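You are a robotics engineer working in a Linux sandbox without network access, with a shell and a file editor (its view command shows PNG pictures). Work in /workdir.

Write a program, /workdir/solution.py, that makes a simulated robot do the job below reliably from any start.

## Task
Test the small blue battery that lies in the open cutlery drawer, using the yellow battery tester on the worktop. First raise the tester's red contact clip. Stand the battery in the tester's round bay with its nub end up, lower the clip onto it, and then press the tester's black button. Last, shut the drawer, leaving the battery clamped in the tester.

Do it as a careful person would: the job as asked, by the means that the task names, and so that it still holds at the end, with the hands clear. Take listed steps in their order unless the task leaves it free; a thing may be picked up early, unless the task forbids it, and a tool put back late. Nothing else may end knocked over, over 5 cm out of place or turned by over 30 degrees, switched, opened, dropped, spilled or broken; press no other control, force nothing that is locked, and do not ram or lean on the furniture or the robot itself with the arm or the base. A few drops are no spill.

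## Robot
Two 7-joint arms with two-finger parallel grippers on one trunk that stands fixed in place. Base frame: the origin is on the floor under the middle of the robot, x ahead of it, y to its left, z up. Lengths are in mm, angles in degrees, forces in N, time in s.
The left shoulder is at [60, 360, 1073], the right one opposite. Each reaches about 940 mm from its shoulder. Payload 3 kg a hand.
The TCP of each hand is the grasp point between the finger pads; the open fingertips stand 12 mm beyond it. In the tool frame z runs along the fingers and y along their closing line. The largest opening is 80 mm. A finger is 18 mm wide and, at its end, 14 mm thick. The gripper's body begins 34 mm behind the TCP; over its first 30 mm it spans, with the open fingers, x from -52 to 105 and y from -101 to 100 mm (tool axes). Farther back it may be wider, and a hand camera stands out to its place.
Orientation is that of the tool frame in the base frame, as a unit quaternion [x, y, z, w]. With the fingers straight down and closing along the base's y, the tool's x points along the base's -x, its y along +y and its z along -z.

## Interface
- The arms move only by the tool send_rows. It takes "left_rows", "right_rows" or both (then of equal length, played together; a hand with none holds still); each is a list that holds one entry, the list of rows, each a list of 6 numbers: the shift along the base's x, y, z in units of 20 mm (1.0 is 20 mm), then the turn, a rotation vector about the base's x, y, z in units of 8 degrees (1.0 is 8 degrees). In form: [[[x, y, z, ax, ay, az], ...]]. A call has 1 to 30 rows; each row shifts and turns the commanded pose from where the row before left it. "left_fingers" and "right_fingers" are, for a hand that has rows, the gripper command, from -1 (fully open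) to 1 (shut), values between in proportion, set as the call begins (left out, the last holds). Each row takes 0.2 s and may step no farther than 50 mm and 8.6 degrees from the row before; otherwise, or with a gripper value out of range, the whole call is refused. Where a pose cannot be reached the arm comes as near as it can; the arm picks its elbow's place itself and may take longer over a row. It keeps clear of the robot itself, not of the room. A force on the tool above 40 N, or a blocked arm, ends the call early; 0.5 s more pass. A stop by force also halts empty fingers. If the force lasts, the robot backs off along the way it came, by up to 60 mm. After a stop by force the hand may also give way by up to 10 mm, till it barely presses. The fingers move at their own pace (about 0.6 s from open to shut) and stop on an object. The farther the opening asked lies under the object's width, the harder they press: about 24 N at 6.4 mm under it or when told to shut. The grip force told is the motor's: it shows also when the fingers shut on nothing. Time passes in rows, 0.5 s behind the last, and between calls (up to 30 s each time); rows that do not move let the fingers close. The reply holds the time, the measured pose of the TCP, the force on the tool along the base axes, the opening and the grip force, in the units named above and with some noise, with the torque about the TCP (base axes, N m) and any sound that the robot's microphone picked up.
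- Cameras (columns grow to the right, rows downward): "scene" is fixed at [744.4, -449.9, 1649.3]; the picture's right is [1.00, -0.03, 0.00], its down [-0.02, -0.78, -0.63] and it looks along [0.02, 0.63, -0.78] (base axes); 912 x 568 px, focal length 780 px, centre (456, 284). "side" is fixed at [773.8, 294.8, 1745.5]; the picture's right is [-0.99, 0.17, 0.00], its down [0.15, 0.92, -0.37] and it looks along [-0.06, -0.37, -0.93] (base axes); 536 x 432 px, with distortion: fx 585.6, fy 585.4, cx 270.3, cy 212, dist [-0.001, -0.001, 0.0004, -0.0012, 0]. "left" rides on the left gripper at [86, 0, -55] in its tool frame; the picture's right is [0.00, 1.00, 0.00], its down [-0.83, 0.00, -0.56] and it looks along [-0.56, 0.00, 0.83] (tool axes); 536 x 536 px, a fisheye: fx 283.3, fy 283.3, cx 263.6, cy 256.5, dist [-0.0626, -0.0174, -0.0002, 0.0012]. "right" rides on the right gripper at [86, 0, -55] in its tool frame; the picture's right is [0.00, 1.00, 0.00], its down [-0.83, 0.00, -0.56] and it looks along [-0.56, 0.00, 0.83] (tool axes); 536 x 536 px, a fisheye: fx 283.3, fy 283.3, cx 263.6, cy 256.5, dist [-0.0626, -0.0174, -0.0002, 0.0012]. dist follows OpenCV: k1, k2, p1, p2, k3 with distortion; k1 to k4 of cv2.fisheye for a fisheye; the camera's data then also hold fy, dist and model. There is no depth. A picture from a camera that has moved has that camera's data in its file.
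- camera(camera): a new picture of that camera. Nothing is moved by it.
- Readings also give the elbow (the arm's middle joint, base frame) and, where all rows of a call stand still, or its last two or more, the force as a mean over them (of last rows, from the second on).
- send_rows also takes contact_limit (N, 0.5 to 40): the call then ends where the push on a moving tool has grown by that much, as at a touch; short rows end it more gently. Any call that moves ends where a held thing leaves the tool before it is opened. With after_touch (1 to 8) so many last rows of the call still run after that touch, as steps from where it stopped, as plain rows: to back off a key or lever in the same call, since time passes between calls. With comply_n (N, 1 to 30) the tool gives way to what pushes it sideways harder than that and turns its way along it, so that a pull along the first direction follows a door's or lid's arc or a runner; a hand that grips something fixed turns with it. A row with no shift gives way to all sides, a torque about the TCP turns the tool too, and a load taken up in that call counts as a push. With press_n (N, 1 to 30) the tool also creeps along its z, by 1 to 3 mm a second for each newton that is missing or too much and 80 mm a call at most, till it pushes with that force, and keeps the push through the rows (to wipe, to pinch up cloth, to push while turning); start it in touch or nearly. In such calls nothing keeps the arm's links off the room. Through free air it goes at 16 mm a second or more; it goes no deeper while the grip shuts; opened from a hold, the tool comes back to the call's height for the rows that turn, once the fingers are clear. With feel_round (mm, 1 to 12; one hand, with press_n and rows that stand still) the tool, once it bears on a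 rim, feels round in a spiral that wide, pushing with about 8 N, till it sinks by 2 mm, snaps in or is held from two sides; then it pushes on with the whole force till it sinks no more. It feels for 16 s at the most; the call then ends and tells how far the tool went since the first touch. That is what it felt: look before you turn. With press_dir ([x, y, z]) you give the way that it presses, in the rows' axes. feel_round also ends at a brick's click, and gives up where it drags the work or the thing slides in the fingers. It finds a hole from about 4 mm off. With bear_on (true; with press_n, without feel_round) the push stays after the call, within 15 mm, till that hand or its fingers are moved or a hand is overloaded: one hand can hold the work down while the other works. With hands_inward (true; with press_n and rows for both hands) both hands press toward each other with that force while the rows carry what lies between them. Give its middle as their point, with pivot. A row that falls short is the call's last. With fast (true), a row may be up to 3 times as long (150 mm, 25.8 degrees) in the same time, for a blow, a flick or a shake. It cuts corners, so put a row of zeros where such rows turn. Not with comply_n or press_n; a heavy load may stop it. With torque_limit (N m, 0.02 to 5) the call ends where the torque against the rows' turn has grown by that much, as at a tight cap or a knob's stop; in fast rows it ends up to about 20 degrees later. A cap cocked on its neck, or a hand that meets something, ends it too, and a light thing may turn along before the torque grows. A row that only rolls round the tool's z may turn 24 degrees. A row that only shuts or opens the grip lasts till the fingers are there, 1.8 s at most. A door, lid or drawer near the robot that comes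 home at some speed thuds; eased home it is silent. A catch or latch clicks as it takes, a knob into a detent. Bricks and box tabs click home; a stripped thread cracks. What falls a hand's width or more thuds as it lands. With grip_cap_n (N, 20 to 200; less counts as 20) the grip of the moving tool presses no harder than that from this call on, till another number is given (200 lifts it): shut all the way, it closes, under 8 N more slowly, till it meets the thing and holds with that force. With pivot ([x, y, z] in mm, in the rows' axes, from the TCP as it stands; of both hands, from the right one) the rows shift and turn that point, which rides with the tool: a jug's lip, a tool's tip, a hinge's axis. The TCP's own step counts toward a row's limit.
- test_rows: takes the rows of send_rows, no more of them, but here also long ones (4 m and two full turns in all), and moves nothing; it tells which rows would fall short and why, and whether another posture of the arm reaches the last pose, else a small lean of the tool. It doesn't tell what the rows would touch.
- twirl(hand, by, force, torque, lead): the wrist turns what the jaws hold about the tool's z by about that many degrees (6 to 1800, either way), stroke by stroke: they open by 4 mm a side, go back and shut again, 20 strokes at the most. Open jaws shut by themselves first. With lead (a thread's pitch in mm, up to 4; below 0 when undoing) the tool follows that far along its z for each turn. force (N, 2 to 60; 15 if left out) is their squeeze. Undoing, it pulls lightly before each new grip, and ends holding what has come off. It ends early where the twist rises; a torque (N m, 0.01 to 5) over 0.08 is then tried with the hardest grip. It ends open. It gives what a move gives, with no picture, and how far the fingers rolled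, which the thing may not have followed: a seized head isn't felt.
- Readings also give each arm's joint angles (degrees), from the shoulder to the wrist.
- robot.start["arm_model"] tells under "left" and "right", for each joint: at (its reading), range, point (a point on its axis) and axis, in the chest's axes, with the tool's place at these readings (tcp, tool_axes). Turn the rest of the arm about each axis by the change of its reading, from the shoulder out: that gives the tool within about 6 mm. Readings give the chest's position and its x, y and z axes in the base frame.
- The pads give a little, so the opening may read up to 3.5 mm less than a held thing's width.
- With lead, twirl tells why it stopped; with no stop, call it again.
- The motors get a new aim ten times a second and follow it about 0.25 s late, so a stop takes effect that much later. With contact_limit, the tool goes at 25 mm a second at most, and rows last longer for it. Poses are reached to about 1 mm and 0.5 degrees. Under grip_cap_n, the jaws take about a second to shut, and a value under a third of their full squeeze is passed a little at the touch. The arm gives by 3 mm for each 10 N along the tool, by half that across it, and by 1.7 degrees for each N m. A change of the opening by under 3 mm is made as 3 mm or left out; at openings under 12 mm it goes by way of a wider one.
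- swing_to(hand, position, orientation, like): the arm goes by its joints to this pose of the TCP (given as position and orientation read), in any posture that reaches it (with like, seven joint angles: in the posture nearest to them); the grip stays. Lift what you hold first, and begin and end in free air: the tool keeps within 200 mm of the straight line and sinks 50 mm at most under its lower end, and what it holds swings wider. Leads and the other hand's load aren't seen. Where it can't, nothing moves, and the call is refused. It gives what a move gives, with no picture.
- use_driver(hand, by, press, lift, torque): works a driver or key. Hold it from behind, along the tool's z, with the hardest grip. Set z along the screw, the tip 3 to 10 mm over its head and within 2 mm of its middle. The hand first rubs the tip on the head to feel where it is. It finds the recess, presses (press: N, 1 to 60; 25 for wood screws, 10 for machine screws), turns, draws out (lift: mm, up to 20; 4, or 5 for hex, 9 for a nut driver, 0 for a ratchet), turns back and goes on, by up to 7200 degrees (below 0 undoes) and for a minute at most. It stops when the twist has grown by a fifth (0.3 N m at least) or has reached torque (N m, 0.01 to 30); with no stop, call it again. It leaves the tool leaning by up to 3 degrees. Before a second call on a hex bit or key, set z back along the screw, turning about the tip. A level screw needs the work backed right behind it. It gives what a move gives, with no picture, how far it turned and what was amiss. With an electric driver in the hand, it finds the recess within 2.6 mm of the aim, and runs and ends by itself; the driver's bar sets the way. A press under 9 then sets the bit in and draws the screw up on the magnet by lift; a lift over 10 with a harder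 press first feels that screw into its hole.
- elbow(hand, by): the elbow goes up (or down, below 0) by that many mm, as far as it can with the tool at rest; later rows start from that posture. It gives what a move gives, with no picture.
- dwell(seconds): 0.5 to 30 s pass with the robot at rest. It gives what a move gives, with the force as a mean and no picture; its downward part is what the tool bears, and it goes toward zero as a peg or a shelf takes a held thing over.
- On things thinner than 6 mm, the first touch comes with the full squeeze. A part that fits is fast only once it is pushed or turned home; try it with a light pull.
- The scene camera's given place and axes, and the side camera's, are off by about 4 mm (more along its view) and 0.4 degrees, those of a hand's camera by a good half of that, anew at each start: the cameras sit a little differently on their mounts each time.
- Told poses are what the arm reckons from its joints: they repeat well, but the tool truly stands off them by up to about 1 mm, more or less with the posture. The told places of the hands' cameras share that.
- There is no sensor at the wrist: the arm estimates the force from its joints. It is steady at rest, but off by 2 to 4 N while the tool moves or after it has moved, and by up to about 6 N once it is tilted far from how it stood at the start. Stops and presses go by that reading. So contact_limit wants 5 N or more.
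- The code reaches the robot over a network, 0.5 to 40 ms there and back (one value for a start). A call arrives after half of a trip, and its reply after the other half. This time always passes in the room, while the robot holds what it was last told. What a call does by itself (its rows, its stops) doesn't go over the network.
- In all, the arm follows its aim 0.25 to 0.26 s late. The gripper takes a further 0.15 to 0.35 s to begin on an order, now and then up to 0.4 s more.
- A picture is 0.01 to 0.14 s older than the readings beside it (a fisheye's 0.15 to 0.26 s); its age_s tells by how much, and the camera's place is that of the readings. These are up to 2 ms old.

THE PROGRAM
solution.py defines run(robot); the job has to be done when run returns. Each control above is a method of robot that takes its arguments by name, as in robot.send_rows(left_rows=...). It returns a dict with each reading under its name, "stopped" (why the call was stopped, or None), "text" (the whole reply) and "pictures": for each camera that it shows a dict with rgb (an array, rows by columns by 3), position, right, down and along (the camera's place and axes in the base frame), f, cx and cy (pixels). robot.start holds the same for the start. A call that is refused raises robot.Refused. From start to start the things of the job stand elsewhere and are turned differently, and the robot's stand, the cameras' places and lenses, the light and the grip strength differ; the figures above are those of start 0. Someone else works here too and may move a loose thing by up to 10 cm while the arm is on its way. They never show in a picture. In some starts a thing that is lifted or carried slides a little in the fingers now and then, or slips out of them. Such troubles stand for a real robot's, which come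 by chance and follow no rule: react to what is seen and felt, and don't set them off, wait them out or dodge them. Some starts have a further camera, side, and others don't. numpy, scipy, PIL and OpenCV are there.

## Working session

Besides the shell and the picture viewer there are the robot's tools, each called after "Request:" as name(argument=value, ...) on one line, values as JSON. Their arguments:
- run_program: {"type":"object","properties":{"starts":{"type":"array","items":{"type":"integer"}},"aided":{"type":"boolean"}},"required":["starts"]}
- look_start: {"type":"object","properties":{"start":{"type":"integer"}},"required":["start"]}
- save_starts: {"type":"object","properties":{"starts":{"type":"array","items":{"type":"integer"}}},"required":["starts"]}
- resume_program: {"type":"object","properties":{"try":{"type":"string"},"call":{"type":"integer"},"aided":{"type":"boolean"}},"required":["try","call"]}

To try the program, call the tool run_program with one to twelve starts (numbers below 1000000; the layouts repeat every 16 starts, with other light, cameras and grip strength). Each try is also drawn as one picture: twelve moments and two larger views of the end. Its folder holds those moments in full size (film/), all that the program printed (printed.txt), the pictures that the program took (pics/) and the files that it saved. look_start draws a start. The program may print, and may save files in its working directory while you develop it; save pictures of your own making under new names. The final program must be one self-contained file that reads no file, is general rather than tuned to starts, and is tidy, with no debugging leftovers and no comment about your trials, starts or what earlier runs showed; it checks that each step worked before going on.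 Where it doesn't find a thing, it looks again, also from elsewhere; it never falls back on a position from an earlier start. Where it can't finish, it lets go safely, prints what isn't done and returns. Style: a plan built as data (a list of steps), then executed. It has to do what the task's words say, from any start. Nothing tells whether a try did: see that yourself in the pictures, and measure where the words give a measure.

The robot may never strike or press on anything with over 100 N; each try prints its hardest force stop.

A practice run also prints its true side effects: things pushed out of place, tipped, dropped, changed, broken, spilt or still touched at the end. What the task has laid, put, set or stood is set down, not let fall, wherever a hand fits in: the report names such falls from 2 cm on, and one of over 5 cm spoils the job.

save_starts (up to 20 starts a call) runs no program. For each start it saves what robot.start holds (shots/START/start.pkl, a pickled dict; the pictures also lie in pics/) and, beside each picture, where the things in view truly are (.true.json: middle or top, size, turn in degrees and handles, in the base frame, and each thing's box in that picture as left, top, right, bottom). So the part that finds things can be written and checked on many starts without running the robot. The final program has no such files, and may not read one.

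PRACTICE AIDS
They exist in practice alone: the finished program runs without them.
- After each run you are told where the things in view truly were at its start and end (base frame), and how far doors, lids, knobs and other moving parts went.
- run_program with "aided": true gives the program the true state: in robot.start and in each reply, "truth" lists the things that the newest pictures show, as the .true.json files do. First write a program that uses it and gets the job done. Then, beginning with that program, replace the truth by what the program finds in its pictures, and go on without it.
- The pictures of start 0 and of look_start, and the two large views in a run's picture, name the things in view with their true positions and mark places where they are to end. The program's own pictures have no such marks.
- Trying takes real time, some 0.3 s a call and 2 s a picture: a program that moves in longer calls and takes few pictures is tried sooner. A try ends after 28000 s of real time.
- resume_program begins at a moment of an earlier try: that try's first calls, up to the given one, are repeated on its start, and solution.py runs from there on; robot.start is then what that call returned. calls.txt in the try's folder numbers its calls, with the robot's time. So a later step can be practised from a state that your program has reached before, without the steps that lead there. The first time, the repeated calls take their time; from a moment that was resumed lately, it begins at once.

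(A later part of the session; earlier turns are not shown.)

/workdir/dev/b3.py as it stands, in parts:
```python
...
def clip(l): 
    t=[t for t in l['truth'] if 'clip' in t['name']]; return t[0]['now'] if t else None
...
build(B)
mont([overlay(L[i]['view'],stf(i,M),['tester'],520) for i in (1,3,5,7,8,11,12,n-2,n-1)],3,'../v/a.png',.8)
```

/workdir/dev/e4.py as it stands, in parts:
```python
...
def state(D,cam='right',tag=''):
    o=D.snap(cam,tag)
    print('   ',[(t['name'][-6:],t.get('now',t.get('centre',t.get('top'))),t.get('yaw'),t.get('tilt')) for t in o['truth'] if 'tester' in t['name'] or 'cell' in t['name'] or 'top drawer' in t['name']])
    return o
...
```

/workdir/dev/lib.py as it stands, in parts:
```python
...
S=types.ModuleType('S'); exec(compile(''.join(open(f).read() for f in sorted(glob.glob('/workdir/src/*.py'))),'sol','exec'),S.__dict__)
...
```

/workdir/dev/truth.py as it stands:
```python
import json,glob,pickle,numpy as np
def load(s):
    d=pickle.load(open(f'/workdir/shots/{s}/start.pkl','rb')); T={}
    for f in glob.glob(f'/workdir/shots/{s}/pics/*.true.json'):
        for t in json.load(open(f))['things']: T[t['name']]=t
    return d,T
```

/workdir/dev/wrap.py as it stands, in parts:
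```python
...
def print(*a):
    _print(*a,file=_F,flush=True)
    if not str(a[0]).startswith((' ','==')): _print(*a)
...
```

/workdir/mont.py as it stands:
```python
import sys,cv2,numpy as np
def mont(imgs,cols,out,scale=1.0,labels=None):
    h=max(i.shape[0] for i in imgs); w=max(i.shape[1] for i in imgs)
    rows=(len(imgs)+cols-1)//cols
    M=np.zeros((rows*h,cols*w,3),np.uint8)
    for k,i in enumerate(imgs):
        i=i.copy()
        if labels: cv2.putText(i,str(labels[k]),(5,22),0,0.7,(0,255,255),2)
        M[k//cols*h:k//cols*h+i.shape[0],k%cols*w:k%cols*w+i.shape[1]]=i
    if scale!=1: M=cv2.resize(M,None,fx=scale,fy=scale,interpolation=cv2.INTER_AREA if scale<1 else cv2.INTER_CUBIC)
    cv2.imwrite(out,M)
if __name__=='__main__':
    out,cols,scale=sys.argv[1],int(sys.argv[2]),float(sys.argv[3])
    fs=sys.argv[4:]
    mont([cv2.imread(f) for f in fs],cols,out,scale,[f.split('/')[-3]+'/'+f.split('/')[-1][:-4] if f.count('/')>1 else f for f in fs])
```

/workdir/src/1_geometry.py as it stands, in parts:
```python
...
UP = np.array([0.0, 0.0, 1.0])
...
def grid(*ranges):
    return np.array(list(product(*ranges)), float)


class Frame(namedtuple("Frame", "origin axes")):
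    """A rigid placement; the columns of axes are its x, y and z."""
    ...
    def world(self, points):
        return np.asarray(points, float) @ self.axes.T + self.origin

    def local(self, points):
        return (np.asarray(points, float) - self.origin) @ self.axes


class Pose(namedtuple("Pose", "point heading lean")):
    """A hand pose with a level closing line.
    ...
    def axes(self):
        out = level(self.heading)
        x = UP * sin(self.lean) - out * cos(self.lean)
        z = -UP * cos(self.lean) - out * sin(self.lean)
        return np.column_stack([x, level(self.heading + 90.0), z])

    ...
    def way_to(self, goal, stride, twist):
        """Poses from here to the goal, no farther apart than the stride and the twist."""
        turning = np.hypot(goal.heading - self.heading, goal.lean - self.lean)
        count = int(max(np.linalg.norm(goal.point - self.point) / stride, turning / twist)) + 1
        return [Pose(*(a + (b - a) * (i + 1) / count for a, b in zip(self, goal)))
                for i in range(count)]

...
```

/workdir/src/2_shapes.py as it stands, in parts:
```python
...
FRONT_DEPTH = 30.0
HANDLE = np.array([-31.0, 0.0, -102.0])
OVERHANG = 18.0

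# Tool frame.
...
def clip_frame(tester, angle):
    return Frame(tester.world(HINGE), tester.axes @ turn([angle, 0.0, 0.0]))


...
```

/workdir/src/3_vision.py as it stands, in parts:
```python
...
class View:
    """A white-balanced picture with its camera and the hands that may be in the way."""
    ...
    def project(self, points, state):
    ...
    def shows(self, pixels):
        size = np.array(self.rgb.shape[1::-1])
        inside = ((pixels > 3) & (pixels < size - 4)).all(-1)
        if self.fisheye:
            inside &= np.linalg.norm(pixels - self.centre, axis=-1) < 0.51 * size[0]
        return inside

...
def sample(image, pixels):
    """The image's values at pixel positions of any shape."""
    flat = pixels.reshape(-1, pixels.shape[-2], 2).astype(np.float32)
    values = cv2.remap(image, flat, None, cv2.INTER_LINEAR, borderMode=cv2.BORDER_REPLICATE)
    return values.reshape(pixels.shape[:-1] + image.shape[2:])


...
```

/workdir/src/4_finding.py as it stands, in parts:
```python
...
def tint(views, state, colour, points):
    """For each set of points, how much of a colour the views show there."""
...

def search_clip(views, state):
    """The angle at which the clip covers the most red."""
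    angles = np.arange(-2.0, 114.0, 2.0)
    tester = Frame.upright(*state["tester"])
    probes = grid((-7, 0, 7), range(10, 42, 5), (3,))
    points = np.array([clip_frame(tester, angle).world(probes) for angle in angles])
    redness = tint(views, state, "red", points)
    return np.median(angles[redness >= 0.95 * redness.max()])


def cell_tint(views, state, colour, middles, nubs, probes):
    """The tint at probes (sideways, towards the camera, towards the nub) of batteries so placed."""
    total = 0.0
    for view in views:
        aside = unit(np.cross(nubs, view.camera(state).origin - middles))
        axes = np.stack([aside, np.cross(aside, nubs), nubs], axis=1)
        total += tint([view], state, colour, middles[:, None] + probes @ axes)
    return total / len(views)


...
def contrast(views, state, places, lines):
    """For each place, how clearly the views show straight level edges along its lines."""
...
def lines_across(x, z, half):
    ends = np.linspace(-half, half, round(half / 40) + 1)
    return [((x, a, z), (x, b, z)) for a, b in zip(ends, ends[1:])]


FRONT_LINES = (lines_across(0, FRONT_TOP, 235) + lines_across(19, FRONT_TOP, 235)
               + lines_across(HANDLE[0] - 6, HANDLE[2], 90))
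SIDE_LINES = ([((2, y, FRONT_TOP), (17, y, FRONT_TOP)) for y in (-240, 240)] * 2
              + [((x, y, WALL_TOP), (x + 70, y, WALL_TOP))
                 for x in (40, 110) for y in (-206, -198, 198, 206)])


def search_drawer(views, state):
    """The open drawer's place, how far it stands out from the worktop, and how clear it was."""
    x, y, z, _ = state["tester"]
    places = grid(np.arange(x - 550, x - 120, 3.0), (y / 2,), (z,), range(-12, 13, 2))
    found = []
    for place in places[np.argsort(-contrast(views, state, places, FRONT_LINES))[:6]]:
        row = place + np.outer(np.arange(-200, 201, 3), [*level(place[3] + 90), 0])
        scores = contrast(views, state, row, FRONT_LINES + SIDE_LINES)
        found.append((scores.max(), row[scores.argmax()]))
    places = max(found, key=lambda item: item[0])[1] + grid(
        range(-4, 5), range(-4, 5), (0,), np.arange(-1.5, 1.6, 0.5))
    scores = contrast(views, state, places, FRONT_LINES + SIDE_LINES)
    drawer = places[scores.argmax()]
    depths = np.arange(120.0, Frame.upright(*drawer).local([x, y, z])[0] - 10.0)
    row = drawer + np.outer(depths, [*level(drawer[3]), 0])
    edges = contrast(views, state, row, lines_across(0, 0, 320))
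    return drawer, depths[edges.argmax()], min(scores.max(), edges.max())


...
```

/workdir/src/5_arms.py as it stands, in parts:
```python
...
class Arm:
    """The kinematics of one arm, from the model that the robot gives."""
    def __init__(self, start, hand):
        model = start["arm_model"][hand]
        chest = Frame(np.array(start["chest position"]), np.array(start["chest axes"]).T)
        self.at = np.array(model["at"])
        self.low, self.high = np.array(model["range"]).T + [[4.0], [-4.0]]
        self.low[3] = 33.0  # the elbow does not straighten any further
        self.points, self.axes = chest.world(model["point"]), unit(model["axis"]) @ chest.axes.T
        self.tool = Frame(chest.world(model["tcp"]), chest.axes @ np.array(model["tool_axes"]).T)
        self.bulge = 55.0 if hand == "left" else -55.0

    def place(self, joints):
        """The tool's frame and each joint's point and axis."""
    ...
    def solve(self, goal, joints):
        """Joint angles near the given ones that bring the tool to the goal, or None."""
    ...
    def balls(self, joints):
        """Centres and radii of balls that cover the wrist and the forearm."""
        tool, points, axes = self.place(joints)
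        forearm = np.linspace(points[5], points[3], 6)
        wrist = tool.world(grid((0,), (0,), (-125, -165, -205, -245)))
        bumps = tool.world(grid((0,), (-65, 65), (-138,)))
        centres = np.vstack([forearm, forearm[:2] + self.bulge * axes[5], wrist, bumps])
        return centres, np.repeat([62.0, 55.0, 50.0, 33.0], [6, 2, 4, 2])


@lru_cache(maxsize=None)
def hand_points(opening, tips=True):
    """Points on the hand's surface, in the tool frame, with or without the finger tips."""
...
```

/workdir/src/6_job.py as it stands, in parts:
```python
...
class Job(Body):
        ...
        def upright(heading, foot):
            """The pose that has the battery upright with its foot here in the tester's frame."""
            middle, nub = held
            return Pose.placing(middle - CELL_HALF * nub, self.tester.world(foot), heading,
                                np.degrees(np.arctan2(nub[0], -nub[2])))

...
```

View /workdir/v/a.png

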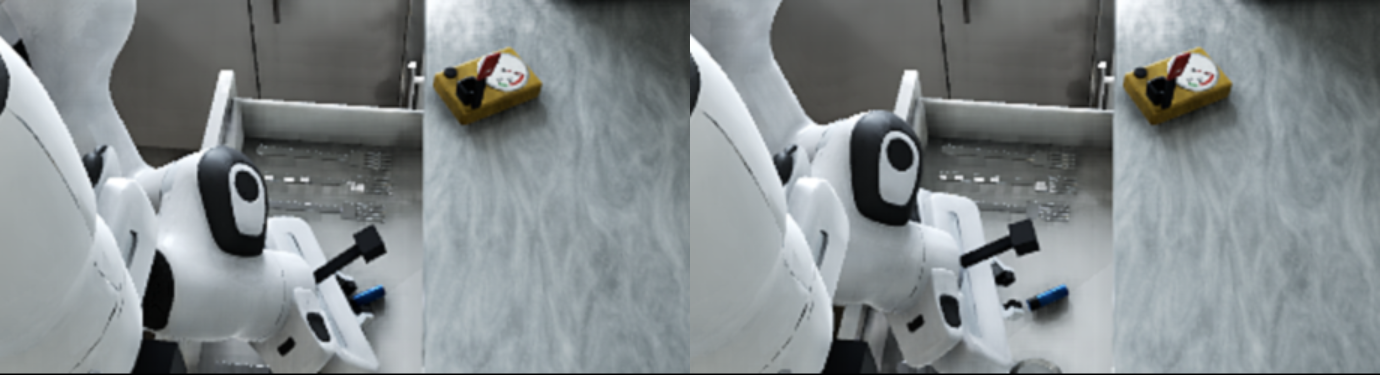

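View /workdir/v/b.png

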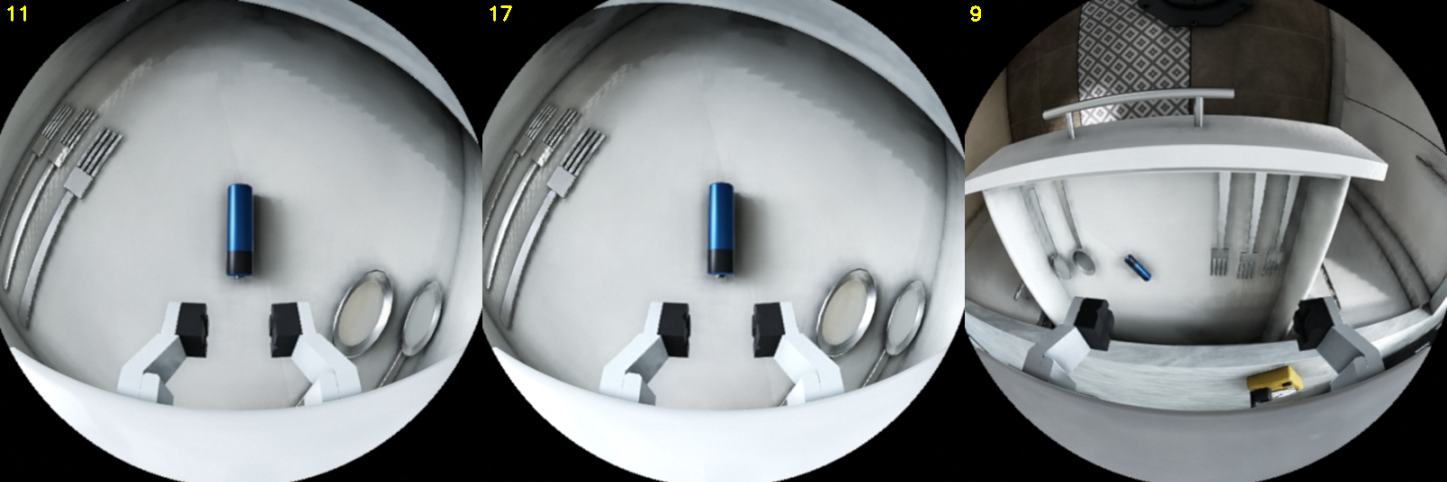

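```bash
cd /workdir/dev && cat > k2.py <<'E'
from lib import *
from truth import load
ims=[]
for s in (0,3,9,12):
    d,T=load(s)
    for cam in ('scene','side'):
        if cam not in d['pictures']: continue
        v=S.View(cam,d['pictures'][cam],d); im=np.ascontiguousarray(d['pictures'][cam]['rgb'][...,::-1])
        n=0
        for h in S.HANDS:
            arm=S.Arm(d,h); j=np.array(d[h+'_joint angles']); tool,p,ax=arm.place(j)
            if s==0 and cam=='scene': print(h,p.round(),ax.round(2))
        
# film frames with known joints
import re
def frame(run,name,s):
    d,T=load(s); t=float(re.search(r'_(\d+)s',name).group(1)); im=cv2.imread(f'/workdir/runs/{run}/film/{name}')
    J={h:np.array(d[h+'_joint angles']) for h in S.HANDS}
    for l in open(f'/workdir/runs/{run}/trace.txt'):
        m=re.match(r'\s+c\d+ t([\d.]+) (l|r) .*J\[([^\]]*)\]',l)
        if m and float(m.group(1))<=t+0.9: J['left' if m.group(2)=='l' else 'right']=np.array(m.group(3).split(),float)
    pic=pickle.load(open(f'/workdir/runs/{run}/log.pkl','rb'))[0]['pic']; v=S.View('scene',pic,d); k=im.shape[1]/pic['rgb'].shape[1]
    for h in S.HANDS:
        arm=S.Arm(d,h); c,r=arm.balls(J[h])
        for i,(a,b) in enumerate(zip(c,r)):
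            z=v.told.local(a)[2]; cv2.circle(im,tuple((v.project(a,{})*k).astype(int).tolist()),int(b/z*v.focal[0]*k),(0,0,255) if i in(6,7) else (0,255,0),1)
    return im
ims=[frame('013_start23',n,7) for n in ('01_12s.png','02_22s.png','07_115s.png','08_136s.png','09_165s.png','10_186s.png')]
cv2.imwrite('/workdir/v/a.png',np.vstack([np.hstack(ims[:2]),np.hstack(ims[2:4]),np.hstack(ims[4:])]))
E
python3 k2.py
```

```text
left [[  60.  360. 1073.]
 [  60.  360. 1073.]
 [  34.  362. 1388.]
 [ 116.  350. 1394.]
 [ 503.  290. 1364.]
 [ 503.  290. 1364.]
 [ 589.  277. 1257.]] [[ 0.    0.   -1.  ]
 [ 0.09  1.    0.  ]
 [ 0.08 -0.01 -1.  ]
 [ 0.15  0.99  0.01]
 [-0.95  0.14  0.29]
 [ 0.15  0.99  0.  ]
 [ 0.   -0.    1.  ]]
right [[  60. -360. 1073.]
 [  60. -360. 1073.]
 [  88. -357. 1388.]
 [ 168. -342. 1380.]
 [ 554. -269. 1389.]
 [ 554. -269. 1389.]
 [ 641. -253. 1282.]] [[ 0.    0.    1.  ]
 [-0.1   0.99  0.  ]
 [ 0.09  0.01  1.  ]
 [-0.19  0.98  0.01]
 [ 0.96  0.18 -0.19]
 [-0.19  0.98  0.  ]
 [ 0.    0.   -1.  ]]
```

View /workdir/v/a.png

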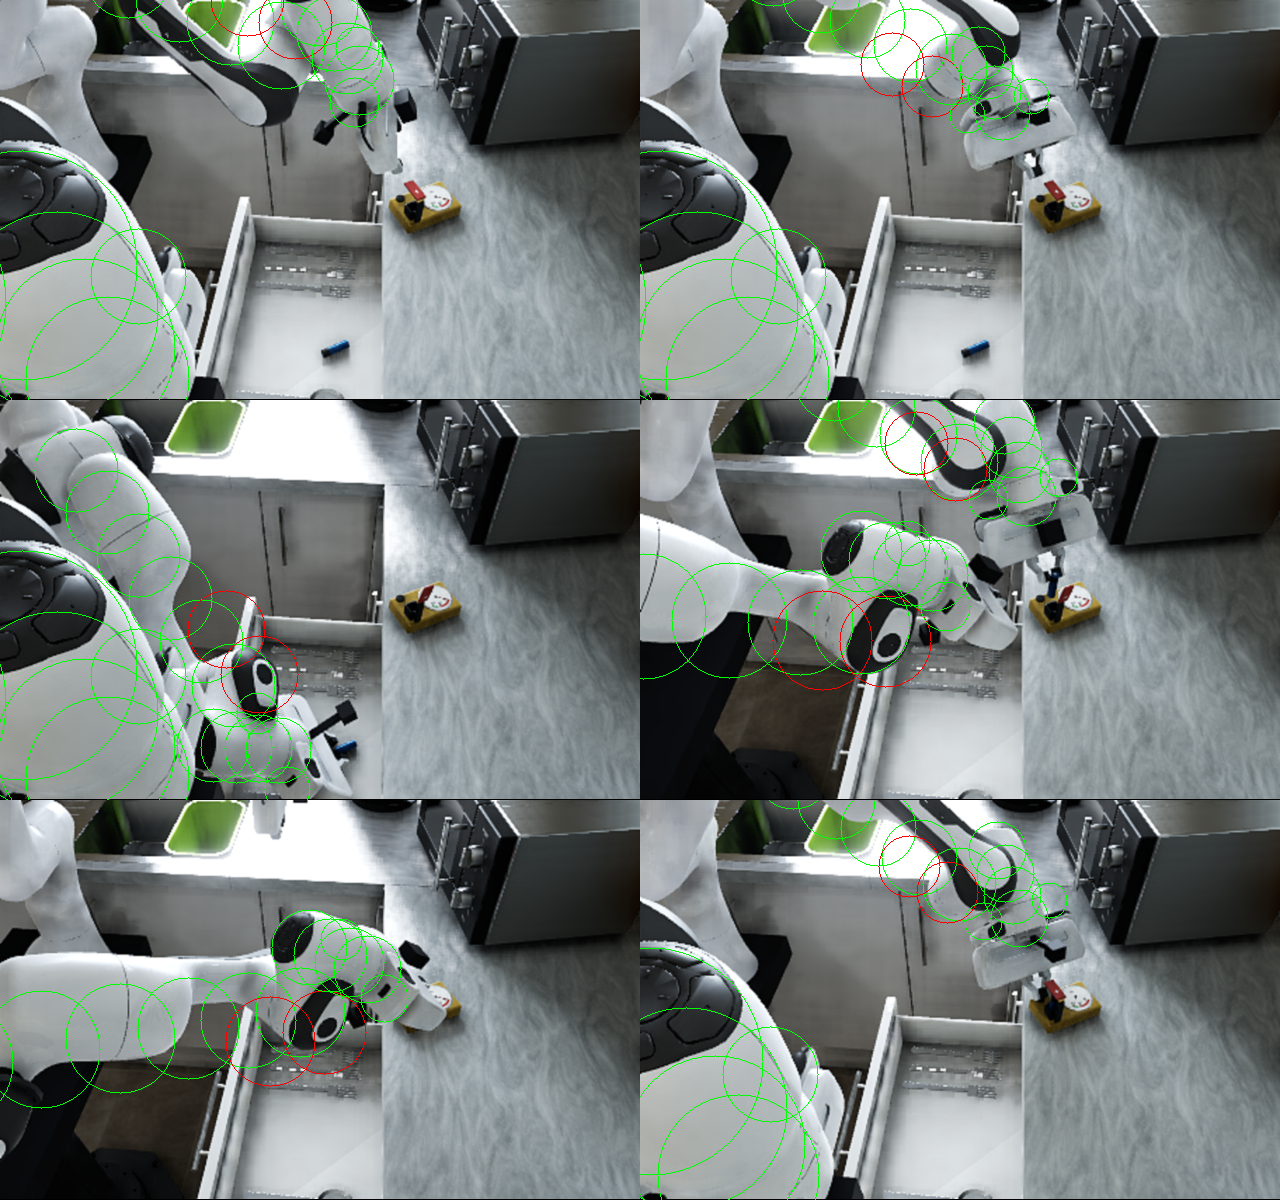

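```bash
cd /workdir && python3 - <<'E'
p='src/5_arms.py'; s=open(p).read()
s=s.replace('self.bulge = 55.0 if hand == "left" else -55.0','self.casing_side = -1.0 if hand == "left" else 1.0')
old=s[s.index("        centres = np.vstack([forearm, forearm[:2]"):s.index("@lru_cache(maxsize=None)\ndef hand_points")]
new='''        casing = forearm[:3] + np.outer([78.0, 70.0, 45.0], self.casing_side * axes[5])
        centres = np.vstack([forearm, casing, wrist, bumps])
        return centres, np.repeat([62.0, 55.0, 50.0, 33.0], [6, 3, 4, 2])


'''
s=s.replace(old,new); open(p,'w').write(s)
E
cd dev; cat > k3.py <<'E'
from lib import *
from truth import load
import re
def moves():
    M=[]
    for d in sorted(glob.glob('/workdir/runs/01[1-9]_*')+glob.glob('/workdir/runs/02*_*')):
        try: st=pickle.load(open(d+'/fail.pkl','rb'))[1]
        except Exception: continue
        last={}
        for l in open(d+'/trace.txt'):
            m=re.match(r'\s+c(\d+) t([\d.]+) (l|r) n(\d+).*? p\[([^\]]*)\] h(-?\d+) l(-?\d+) .*J\[([^\]]*)\]',l)
            if not m: continue
            h='left' if m.group(3)=='l' else 'right'; P=S.Pose(np.array(m.group(5).split(),float),float(m.group(6)),float(m.group(7))); J=np.array(m.group(8).split(),float)
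            if h in last: M.append((d[-12:],m.group(1),st,h,int(m.group(4)),*last[h],P,J))
            last[h]=(P,J)
    return M
if __name__=='__main__':
    E=[]
    for d,c,st,h,n,P0,J0,P1,J1 in moves():
        if len(P0.way_to(P1,30,10))<2: continue
        arm=S.Arm(st,h); j=J0
        for p in P0.way_to(P1,24,8):
            j=arm.solve(p.frame,j)
            if j is None: break
        if j is None: E.append((999,d,c,h,J0,J1,None)); continue
        e=np.linalg.norm(arm.balls(j)[0]-arm.balls(J1)[0],axis=1); E.append((e[6],d,c,h,J0,J1,j.round()))
    e=np.array([x[0] for x in E]); print(len(e),np.percentile(e,[50,75,90,95,99]))
    for x in sorted(E,key=lambda x:-x[0])[:22]: print(round(x[0]),*x[1:])
E
python3 k3.py
```

```text
570 [ 4.9   6.57  8.46  9.43 23.3 ]
43 /012_start15 114 right [101.  84. -73. 112. -31. -11. 118.] [ 95.  87. -69. 107.  -6. -11.  95.] [ 95.  87. -73. 105. -27. -11. 115.]
39 s/012_start0 110 right [ 20.  20.  22. 134. -76.  24. 110.] [ 84.  83. -68. 104. -16. -17.  97.] [ 85.  85. -73. 102. -33. -18. 115.]
33 /013_start23 121 left [ 82.  85. -70.  94. -26. -11. 108.] [ 77.  89. -69.  87.  -8.  -9.  92.] [ 76.  88. -71.  85. -25.  -9. 108.]
26 /012_start14 127 right [101.  84. -72. 112. -29. -12. 116.] [ 95.  88. -71. 107. -13. -12. 102.] [ 95.  88. -73. 106. -26. -11. 115.]
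24 /013_start22 104 left [ 83.  85. -70.  95. -25. -11. 108.] [ 77.  88. -69.  87. -13.  -8.  96.] [ 76.  87. -70.  86. -24.  -8. 107.]
24 /013_start17 106 left [ 26.  22.  21. 130. -80.  29. 117.] [ 88.  84. -70. 102. -19. -12. 102.] [ 88.  85. -72. 100. -31. -12. 115.]
23 /013_start20 110 left [ 83.  85. -70.  94. -27. -10. 110.] [ 76.  88. -69.  86. -13.  -8.  96.] [ 76.  87. -70.  85. -26.  -8. 109.]
21 /013_start22 102 left [ 56.  21. -10. 132. -57.  18. 101.] [ 84.  82. -68.  98. -28. -11. 107.] [ 84.  81. -69.  97. -36. -10. 115.]
18 /012_start15 99 left [-98.  28. 118. 113. -25.  82.  27.] [-27.  30.  56. 119.  33.   9. 105.] [-31.  32.  59. 120.  21.   7. 115.]
17 /013_start23 119 left [ 34.  21.  12. 130. -67.  24. 106.] [ 84.  81. -68.  98. -28. -11. 107.] [ 83.  81. -69.  96. -36. -10. 115.]
16 /011_start12 110 left [-18.  29.  50. 116.  36.   9. 106.] [ -8.  32.  42. 112.  44.   8. 100.] [-13.  34.  46. 113.  34.   6. 107.]
16 /013_start18 121 left [106.  89. -74. 118. -27. -14. 119.] [ 85. -32. -64. 113. -28.  83.  29.] [ 79. -26. -60. 114. -23.  81.  25.]
14 /013_start20 108 left [ 28.  22.  18. 130. -70.  26. 108.] [ 84.  81. -68.  98. -30. -11. 109.] [ 84.  81. -69.  96. -36. -10. 115.]
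13 /013_start18 117 left [ 44.  14.  11. 141. -69.  26. 118.] [102.  84. -74. 115. -33. -14. 120.] [102.  84. -73. 116. -28. -14. 115.]
13 /012_start15 67 right [  2. -11.   0. 115.   0.  76.   2.] [ 44.  10. -18. 135. -25. -13.  24.] [ 45.  10. -20. 135. -28. -13.  27.]
12 /011_start12 119 left [ 90.  16. -33. 142. -62.  18. 118.] [102.  82. -73. 116. -34. -13. 120.] [102.  82. -72. 116. -29. -14. 115.]
12 /013_start18 119 left [101.  86. -74. 114. -31. -14. 120.] [ 95.  89. -75. 108. -29. -14. 118.] [ 95.  88. -74. 108. -26. -14. 115.]
12 /011_start10 42 left [ 53.  13. -20. 115.   4.  50.  32.] [ 59.  28. -17.  92.   7.  58.  40.] [ 57.  28. -16.  93.   6.  58.  40.]
11 s/012_start0 101 left [  3.  49.  23.  72.  28.  32. 112.] [  6.  55.  21.  67.  28.  30. 114.] [  6.  54.  21.  67.  27.  29. 115.]
11 /012_start10 118 left [-14.  47.  35.  85.  24.  27. 106.] [-18.  43.  36.  89.  26.  29. 105.] [-17.  43.  36.  89.  25.  29. 105.]
10 /013_start21 165 right [  1. -11.   2. 115.   0.  76.   2.] [  8.  26.  18. 110.   0.  -3. -10.] [  8.  26.  17. 111.  -0.  -3. -10.]
10 /013_start20 49 left [ 35.  41.   2. 101. -56.  20. -98.] [  18.   50.   26.   85.  -24.   52. -134.] [  18.   49.   25.   85.  -24.   51. -134.]
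```

```bash
cd /workdir/dev && cat > e5.py <<'E'
from lib import *
import matplotlib; matplotlib.use('Agg'); import matplotlib.pyplot as plt
runs=sorted(glob.glob('/workdir/runs/01[23]_*'))
fig,ax=plt.subplots(5,2,figsize=(15,11))
for a,d in zip(ax.flat,runs):
    L=pickle.load(open(d+'/log.pkl','rb')); k=next(i for i,l in enumerate(L) if 'drawer' in l['est']); st=L[k]['est']
    V=[S.View(l['cam'],l['pic'],l['state']) for l in L[:k]]
    depths=np.arange(150.,330); row=st['drawer']+np.outer(depths,[1,0,0,0])
    for v in V: a.plot(depths,S.contrast([v],st,row,S.lines_across(0,0,320)),label=v.name,lw=.8)
    a.plot(depths,S.contrast(V,st,row,S.lines_across(0,0,320)),'k'); a.set_title(d[-12:]+f' {st["edge"]}')
ax[0,0].legend(); plt.tight_layout(); plt.savefig('../v/a.png',dpi=85)
E
python3 e5.py
```

```text
Traceback (most recent call last):
  File "/workdir/dev/e5.py", line 2, in <module>
    import matplotlib; matplotlib.use('Agg'); import matplotlib.pyplot as plt
    ^^^^^^^^^^^^^^^^^
ModuleNotFoundError: No module named 'matplotlib'
```

View /workdir/v/a.png

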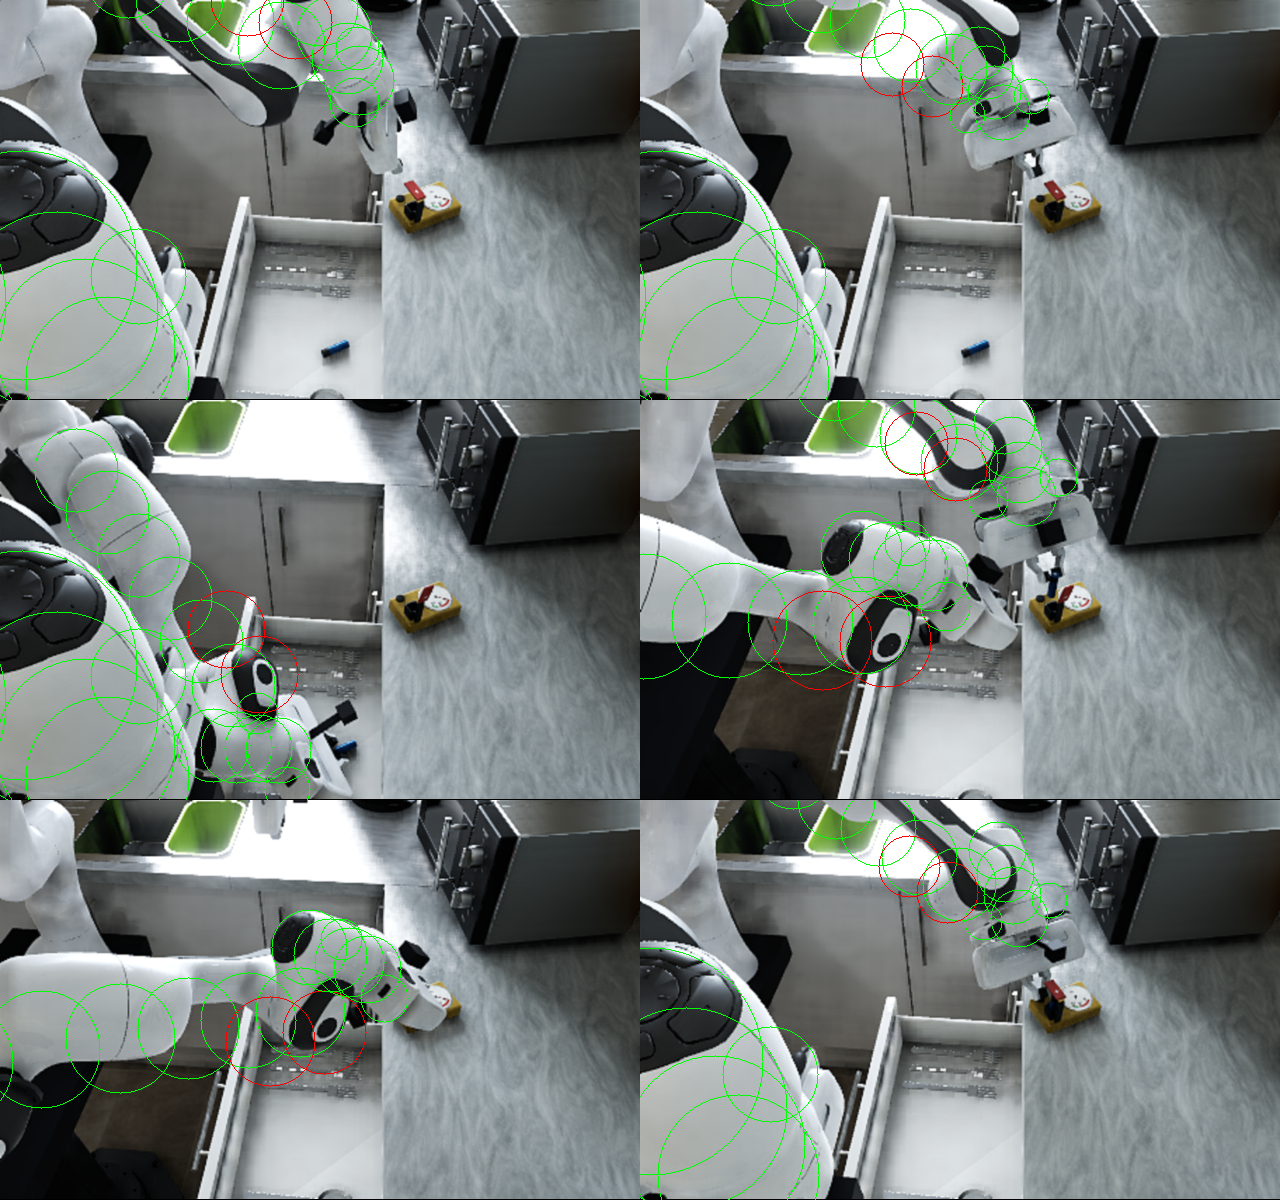

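```bash
cd /workdir/dev && cat > e5.py <<'E'
from lib import *
rows=[]
for r in ('013_start17','013_start21'):
    d='/workdir/runs/'+r
    L=pickle.load(open(d+'/log.pkl','rb')); k=next(i for i,l in enumerate(L) if 'drawer' in l['est']); st=L[k]['est']
    V=[S.View(l['cam'],l['pic'],l['state']) for l in L[:k]]; D=S.Frame.upright(*st['drawer'])
    X,Y=np.meshgrid(np.arange(190,350),np.arange(320,-320,-2)); P=D.world(np.stack([X,Y,0*X],-1)); ims=[]
    depths=np.arange(190.,350); row=st['drawer']+np.outer(depths,[1,0,0,0])
    for v in V:
        px=v.project(P,st); im=np.clip(S.sample(v.rgb,px),0,255).astype(np.uint8)[...,::-1]*v.shows(px)[...,None]
        im=np.ascontiguousarray(np.vstack([im,np.zeros((70,160,3),np.uint8)])); c=S.contrast([v],st,row,S.lines_across(0,0,320))
        cv2.polylines(im,[np.c_[np.arange(160),389-c*70].astype(np.int32)],False,(0,255,0)); cv2.line(im,(92,320),(92,330),(0,0,255)); cv2.putText(im,v.name,(2,335),0,.4,(0,255,255))
        ims.append(np.pad(im,((0,4),(0,4),(0,0)),constant_values=255))
    rows.append(np.hstack(ims+[ims[0]*0]*(7-len(ims))))
cv2.imwrite('../v/a.png',np.vstack(rows))
E
python3 e5.py
```

```text
(no output)
```

View /workdir/v/a.png

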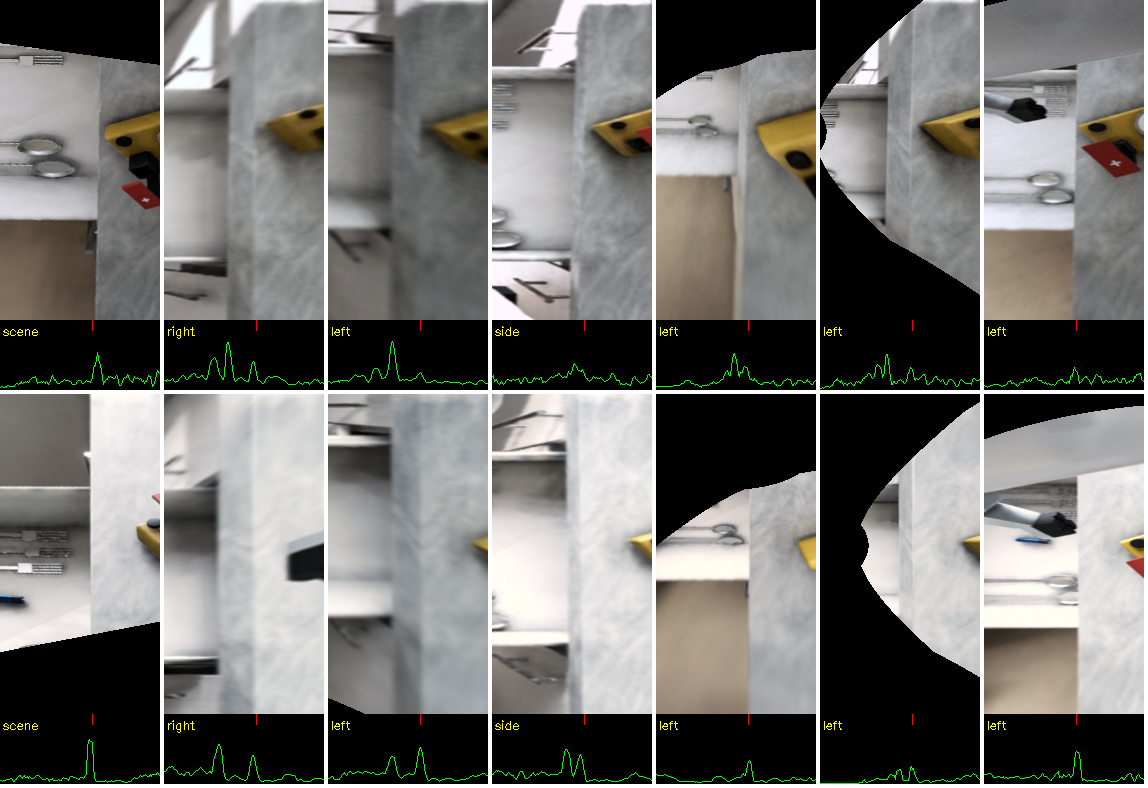

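```bash
cd /workdir/dev && cat > e6.py <<'E'
from lib import *
for d in sorted(glob.glob('/workdir/runs/01[1-9]_*')):
    L=pickle.load(open(d+'/log.pkl','rb')); k=next(i for i,l in enumerate(L) if 'drawer' in l['est']); st=L[k]['est']
    V=[S.View(l['cam'],l['pic'],l['state']) for l in L[:k]]
    true=[t for l in L for t in l['truth'] if t['name']=='galley top drawer'][0]['centre'][0]+82-st['drawer'][0]
    depths=np.arange(150.,330); row=st['drawer']+np.outer(depths,[1,0,0,0]); o=[]
    for t in (34,38,40,44):
        c=S.contrast(V,st,row,S.lines_across(0,0,320)+S.lines_across(0,-t,320)); b=c.argmax(); o.append(f'{depths[b]-true:.0f} {c[b]:.2f}/{c[abs(depths-depths[b])>9].max():.2f}')
    print(d[-12:],len(V),round(true),o)
E
python3 e6.py
```

```text
s/011_start0 7 279 ['-1 0.27/0.18', '-1 0.28/0.17', '-1 0.27/0.17', '-2 0.24/0.17']
/011_start10 7 281 ['-3 0.40/0.20', '-2 0.40/0.21', '-0 0.39/0.23', '1 0.35/0.22']
/011_start12 7 283 ['-3 0.31/0.21', '-3 0.31/0.21', '-1 0.31/0.21', '-1 0.30/0.22']
s/012_start0 7 279 ['-3 0.27/0.17', '-1 0.27/0.18', '0 0.27/0.20', '-2 0.24/0.17']
/012_start10 7 282 ['-4 0.39/0.20', '-2 0.40/0.21', '-1 0.39/0.22', '0 0.35/0.22']
/012_start14 7 280 ['-3 0.35/0.20', '-2 0.36/0.21', '-2 0.36/0.22', '-0 0.34/0.22']
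/012_start15 7 281 ['-3 0.41/0.20', '-3 0.40/0.21', '-2 0.39/0.21', '-2 0.35/0.21']
/013_start17 7 282 ['-3 0.31/0.23', '-1 0.32/0.22', '-0 0.31/0.22', '2 0.30/0.23']
/013_start18 7 279 ['-3 0.38/0.22', '-3 0.38/0.22', '-2 0.38/0.24', '-2 0.33/0.25']
/013_start20 7 281 ['-2 0.37/0.18', '-1 0.36/0.20', '-1 0.35/0.20', '-0 0.31/0.22']
/013_start21 7 284 ['-4 0.30/0.14', '-3 0.29/0.14', '-3 0.28/0.14', '-2 0.25/0.14']
/013_start22 7 281 ['-2 0.32/0.19', '-1 0.31/0.22', '-0 0.30/0.24', '1 0.28/0.24']
/013_start23 7 281 ['-3 0.33/0.16', '-1 0.34/0.18', '-1 0.34/0.19', '-1 0.32/0.20']
```

```bash
cd /workdir && python3 - <<'E'
def sub(p,pairs):
    s=open(p).read()
    for a,b in pairs:
        if isinstance(a,tuple): i=s.index(a[0]); s=s[:i]+b+s[s.index(a[1],i):]
        else:
            assert s.count(a)==1,(a,s.count(a)); s=s.replace(a,b)
    open(p,'w').write(s)
open('dev/sub.py','w').write('''def sub(p,pairs):
    p='/workdir/src/'+p; s=open(p).read()
    for a,b in pairs:
        if isinstance(a,tuple): i=s.index(a[0]); s=s[:i]+b+s[s.index(a[1],i):]
        else:
            assert s.count(a)==1,(a,s.count(a)); s=s.replace(a,b)
    open(p,'w').write(s)
''')
sub('src/2_shapes.py',[("OVERHANG = 18.0\n","OVERHANG, WORKTOP_UNDERSIDE = 18.0, -38.0\n"),
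("HANDLE = np.array([-31.0, 0.0, -102.0])","HANDLE, HANDLE_RADIUS = np.array([-31.0, 0.0, -102.0]), 6.0"),
])
sub('src/4_finding.py',[
("    edges = contrast(views, state, row, lines_across(0, 0, 320))\n","    edges = contrast(views, state, row, EDGE_LINES)\n"),
("def search_drawer(","EDGE_LINES = lines_across(0, 0, 320) + lines_across(0, WORKTOP_UNDERSIDE, 320)\n\n\ndef search_drawer("),
("for y in (-206, -198, 198, 206)])\n\n\n","for y in (-206, -198, 198, 206)])\n"),
("lines_across(HANDLE[0] - 6, HANDLE[2], 90)","lines_across(HANDLE[0] - HANDLE_RADIUS, HANDLE[2], 90)"),
(("def search_clip(","def cell_tint("),'''def clip_redness(views, state, angles):
    tester = Frame.upright(*state["tester"])
    probes = grid((-7, 0, 7), range(10, 42, 5), (3,))
    return tint(views, state, "red",
                np.array([clip_frame(tester, angle).world(probes) for angle in angles]))


def search_clip(views, state):
    """The angle at which the clip covers the most red."""
    angles = np.arange(-2.0, 114.0, 2.0)
    redness = clip_redness(views, state, angles)
    return np.median(angles[redness >= 0.95 * redness.max()])


'''),
])
E
cd dev; cat > c1.py <<'E'
from lib import *
R=[];B=[]
for d in sorted(glob.glob('/workdir/runs/01[1-9]_*')):
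    L=pickle.load(open(d+'/log.pkl','rb')); F=pickle.load(open(d+'/fits.pkl','rb'))
    for f in F:
        if 'tester' not in f['slack']: continue
        V=[S.View(L[i]['cam'],L[i]['pic'],L[i]['state']) for i in f['pics']]; st=f['end']
        T={t['name']:t for i in f['pics'] for t in L[i]['truth']}
        if 'battery tester contact clip' in T:
            R.append((abs(st['clip'][0]-T['battery tester contact clip']['now'])<8,round(float(f['q']['clip']),2),round(float(S.clip_redness(V,st,st['clip'])[0]),2)))
        if 'cell' in f['slack'] and 'alkaline cell' in T and T['alkaline cell']['centre'][2]<967:
            te=S.Frame.upright(*st['tester']); m=te.world(S.IN_BAY)[None]
            B.append([round(float(S.cell_tint(V,st,'blue',m,S.UP[None],S.ON_BAND-[0,0,k])[0]),2) for k in (0,16)])
print('wrong',sorted(r[1:] for r in R if not r[0])); print('right',sorted((r[1:] for r in R if r[0]),key=lambda r:r[1])[:25]); print(B)
E
python3 c1.py
```

```text
wrong [(0.0, 0.0), (0.0, 0.0), (0.0, 0.0), (0.0, 0.0), (0.0, 0.01), (0.0, 0.01), (0.0, 0.01), (0.0, 0.15), (0.0, 0.17), (0.0, 0.4), (0.03, 0.01), (0.03, 0.01), (0.03, 0.01), (0.05, 0.03), (0.06, 0.06), (0.06, 0.1), (0.08, 0.01), (0.09, 0.02), (0.11, 0.02), (0.12, 0.0), (0.17, 0.38), (0.2, 0.01), (0.29, 0.11), (0.47, 0.4), (0.47, 0.41)]
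right [(0.0, 0.0), (0.4, 0.0), (0.0, 0.0), (0.0, 0.0), (0.0, 0.0), (0.0, 0.0), (0.0, 0.0), (0.1, 0.0), (0.2, 0.0), (0.0, 0.0), (0.0, 0.0), (0.47, 0.01), (0.11, 0.01), (0.07, 0.01), (0.25, 0.01), (0.4, 0.01), (0.47, 0.03), (0.89, 0.42), (0.72, 0.58), (0.65, 0.58), (0.64, 0.58), (0.9, 0.58), (0.64, 0.59), (0.68, 0.59), (0.7, 0.6)]
[[0.1, 1.0], [0.11, 1.0], [0.01, 0.97], [0.0, 0.98], [0.09, 1.0], [0.08, 1.0], [0.11, 0.99], [0.06, 1.0], [0.15, 1.0], [0.18, 1.0], [0.07, 1.0], [0.03, 1.0], [0.11, 1.0], [0.1, 1.0], [0.11, 1.0], [0.09, 1.0], [0.05, 1.0], [0.24, 1.0], [0.2, 1.0], [0.23, 1.0], [0.12, 1.0], [0.09, 1.0], [0.19, 1.0], [0.11, 1.0]]
```

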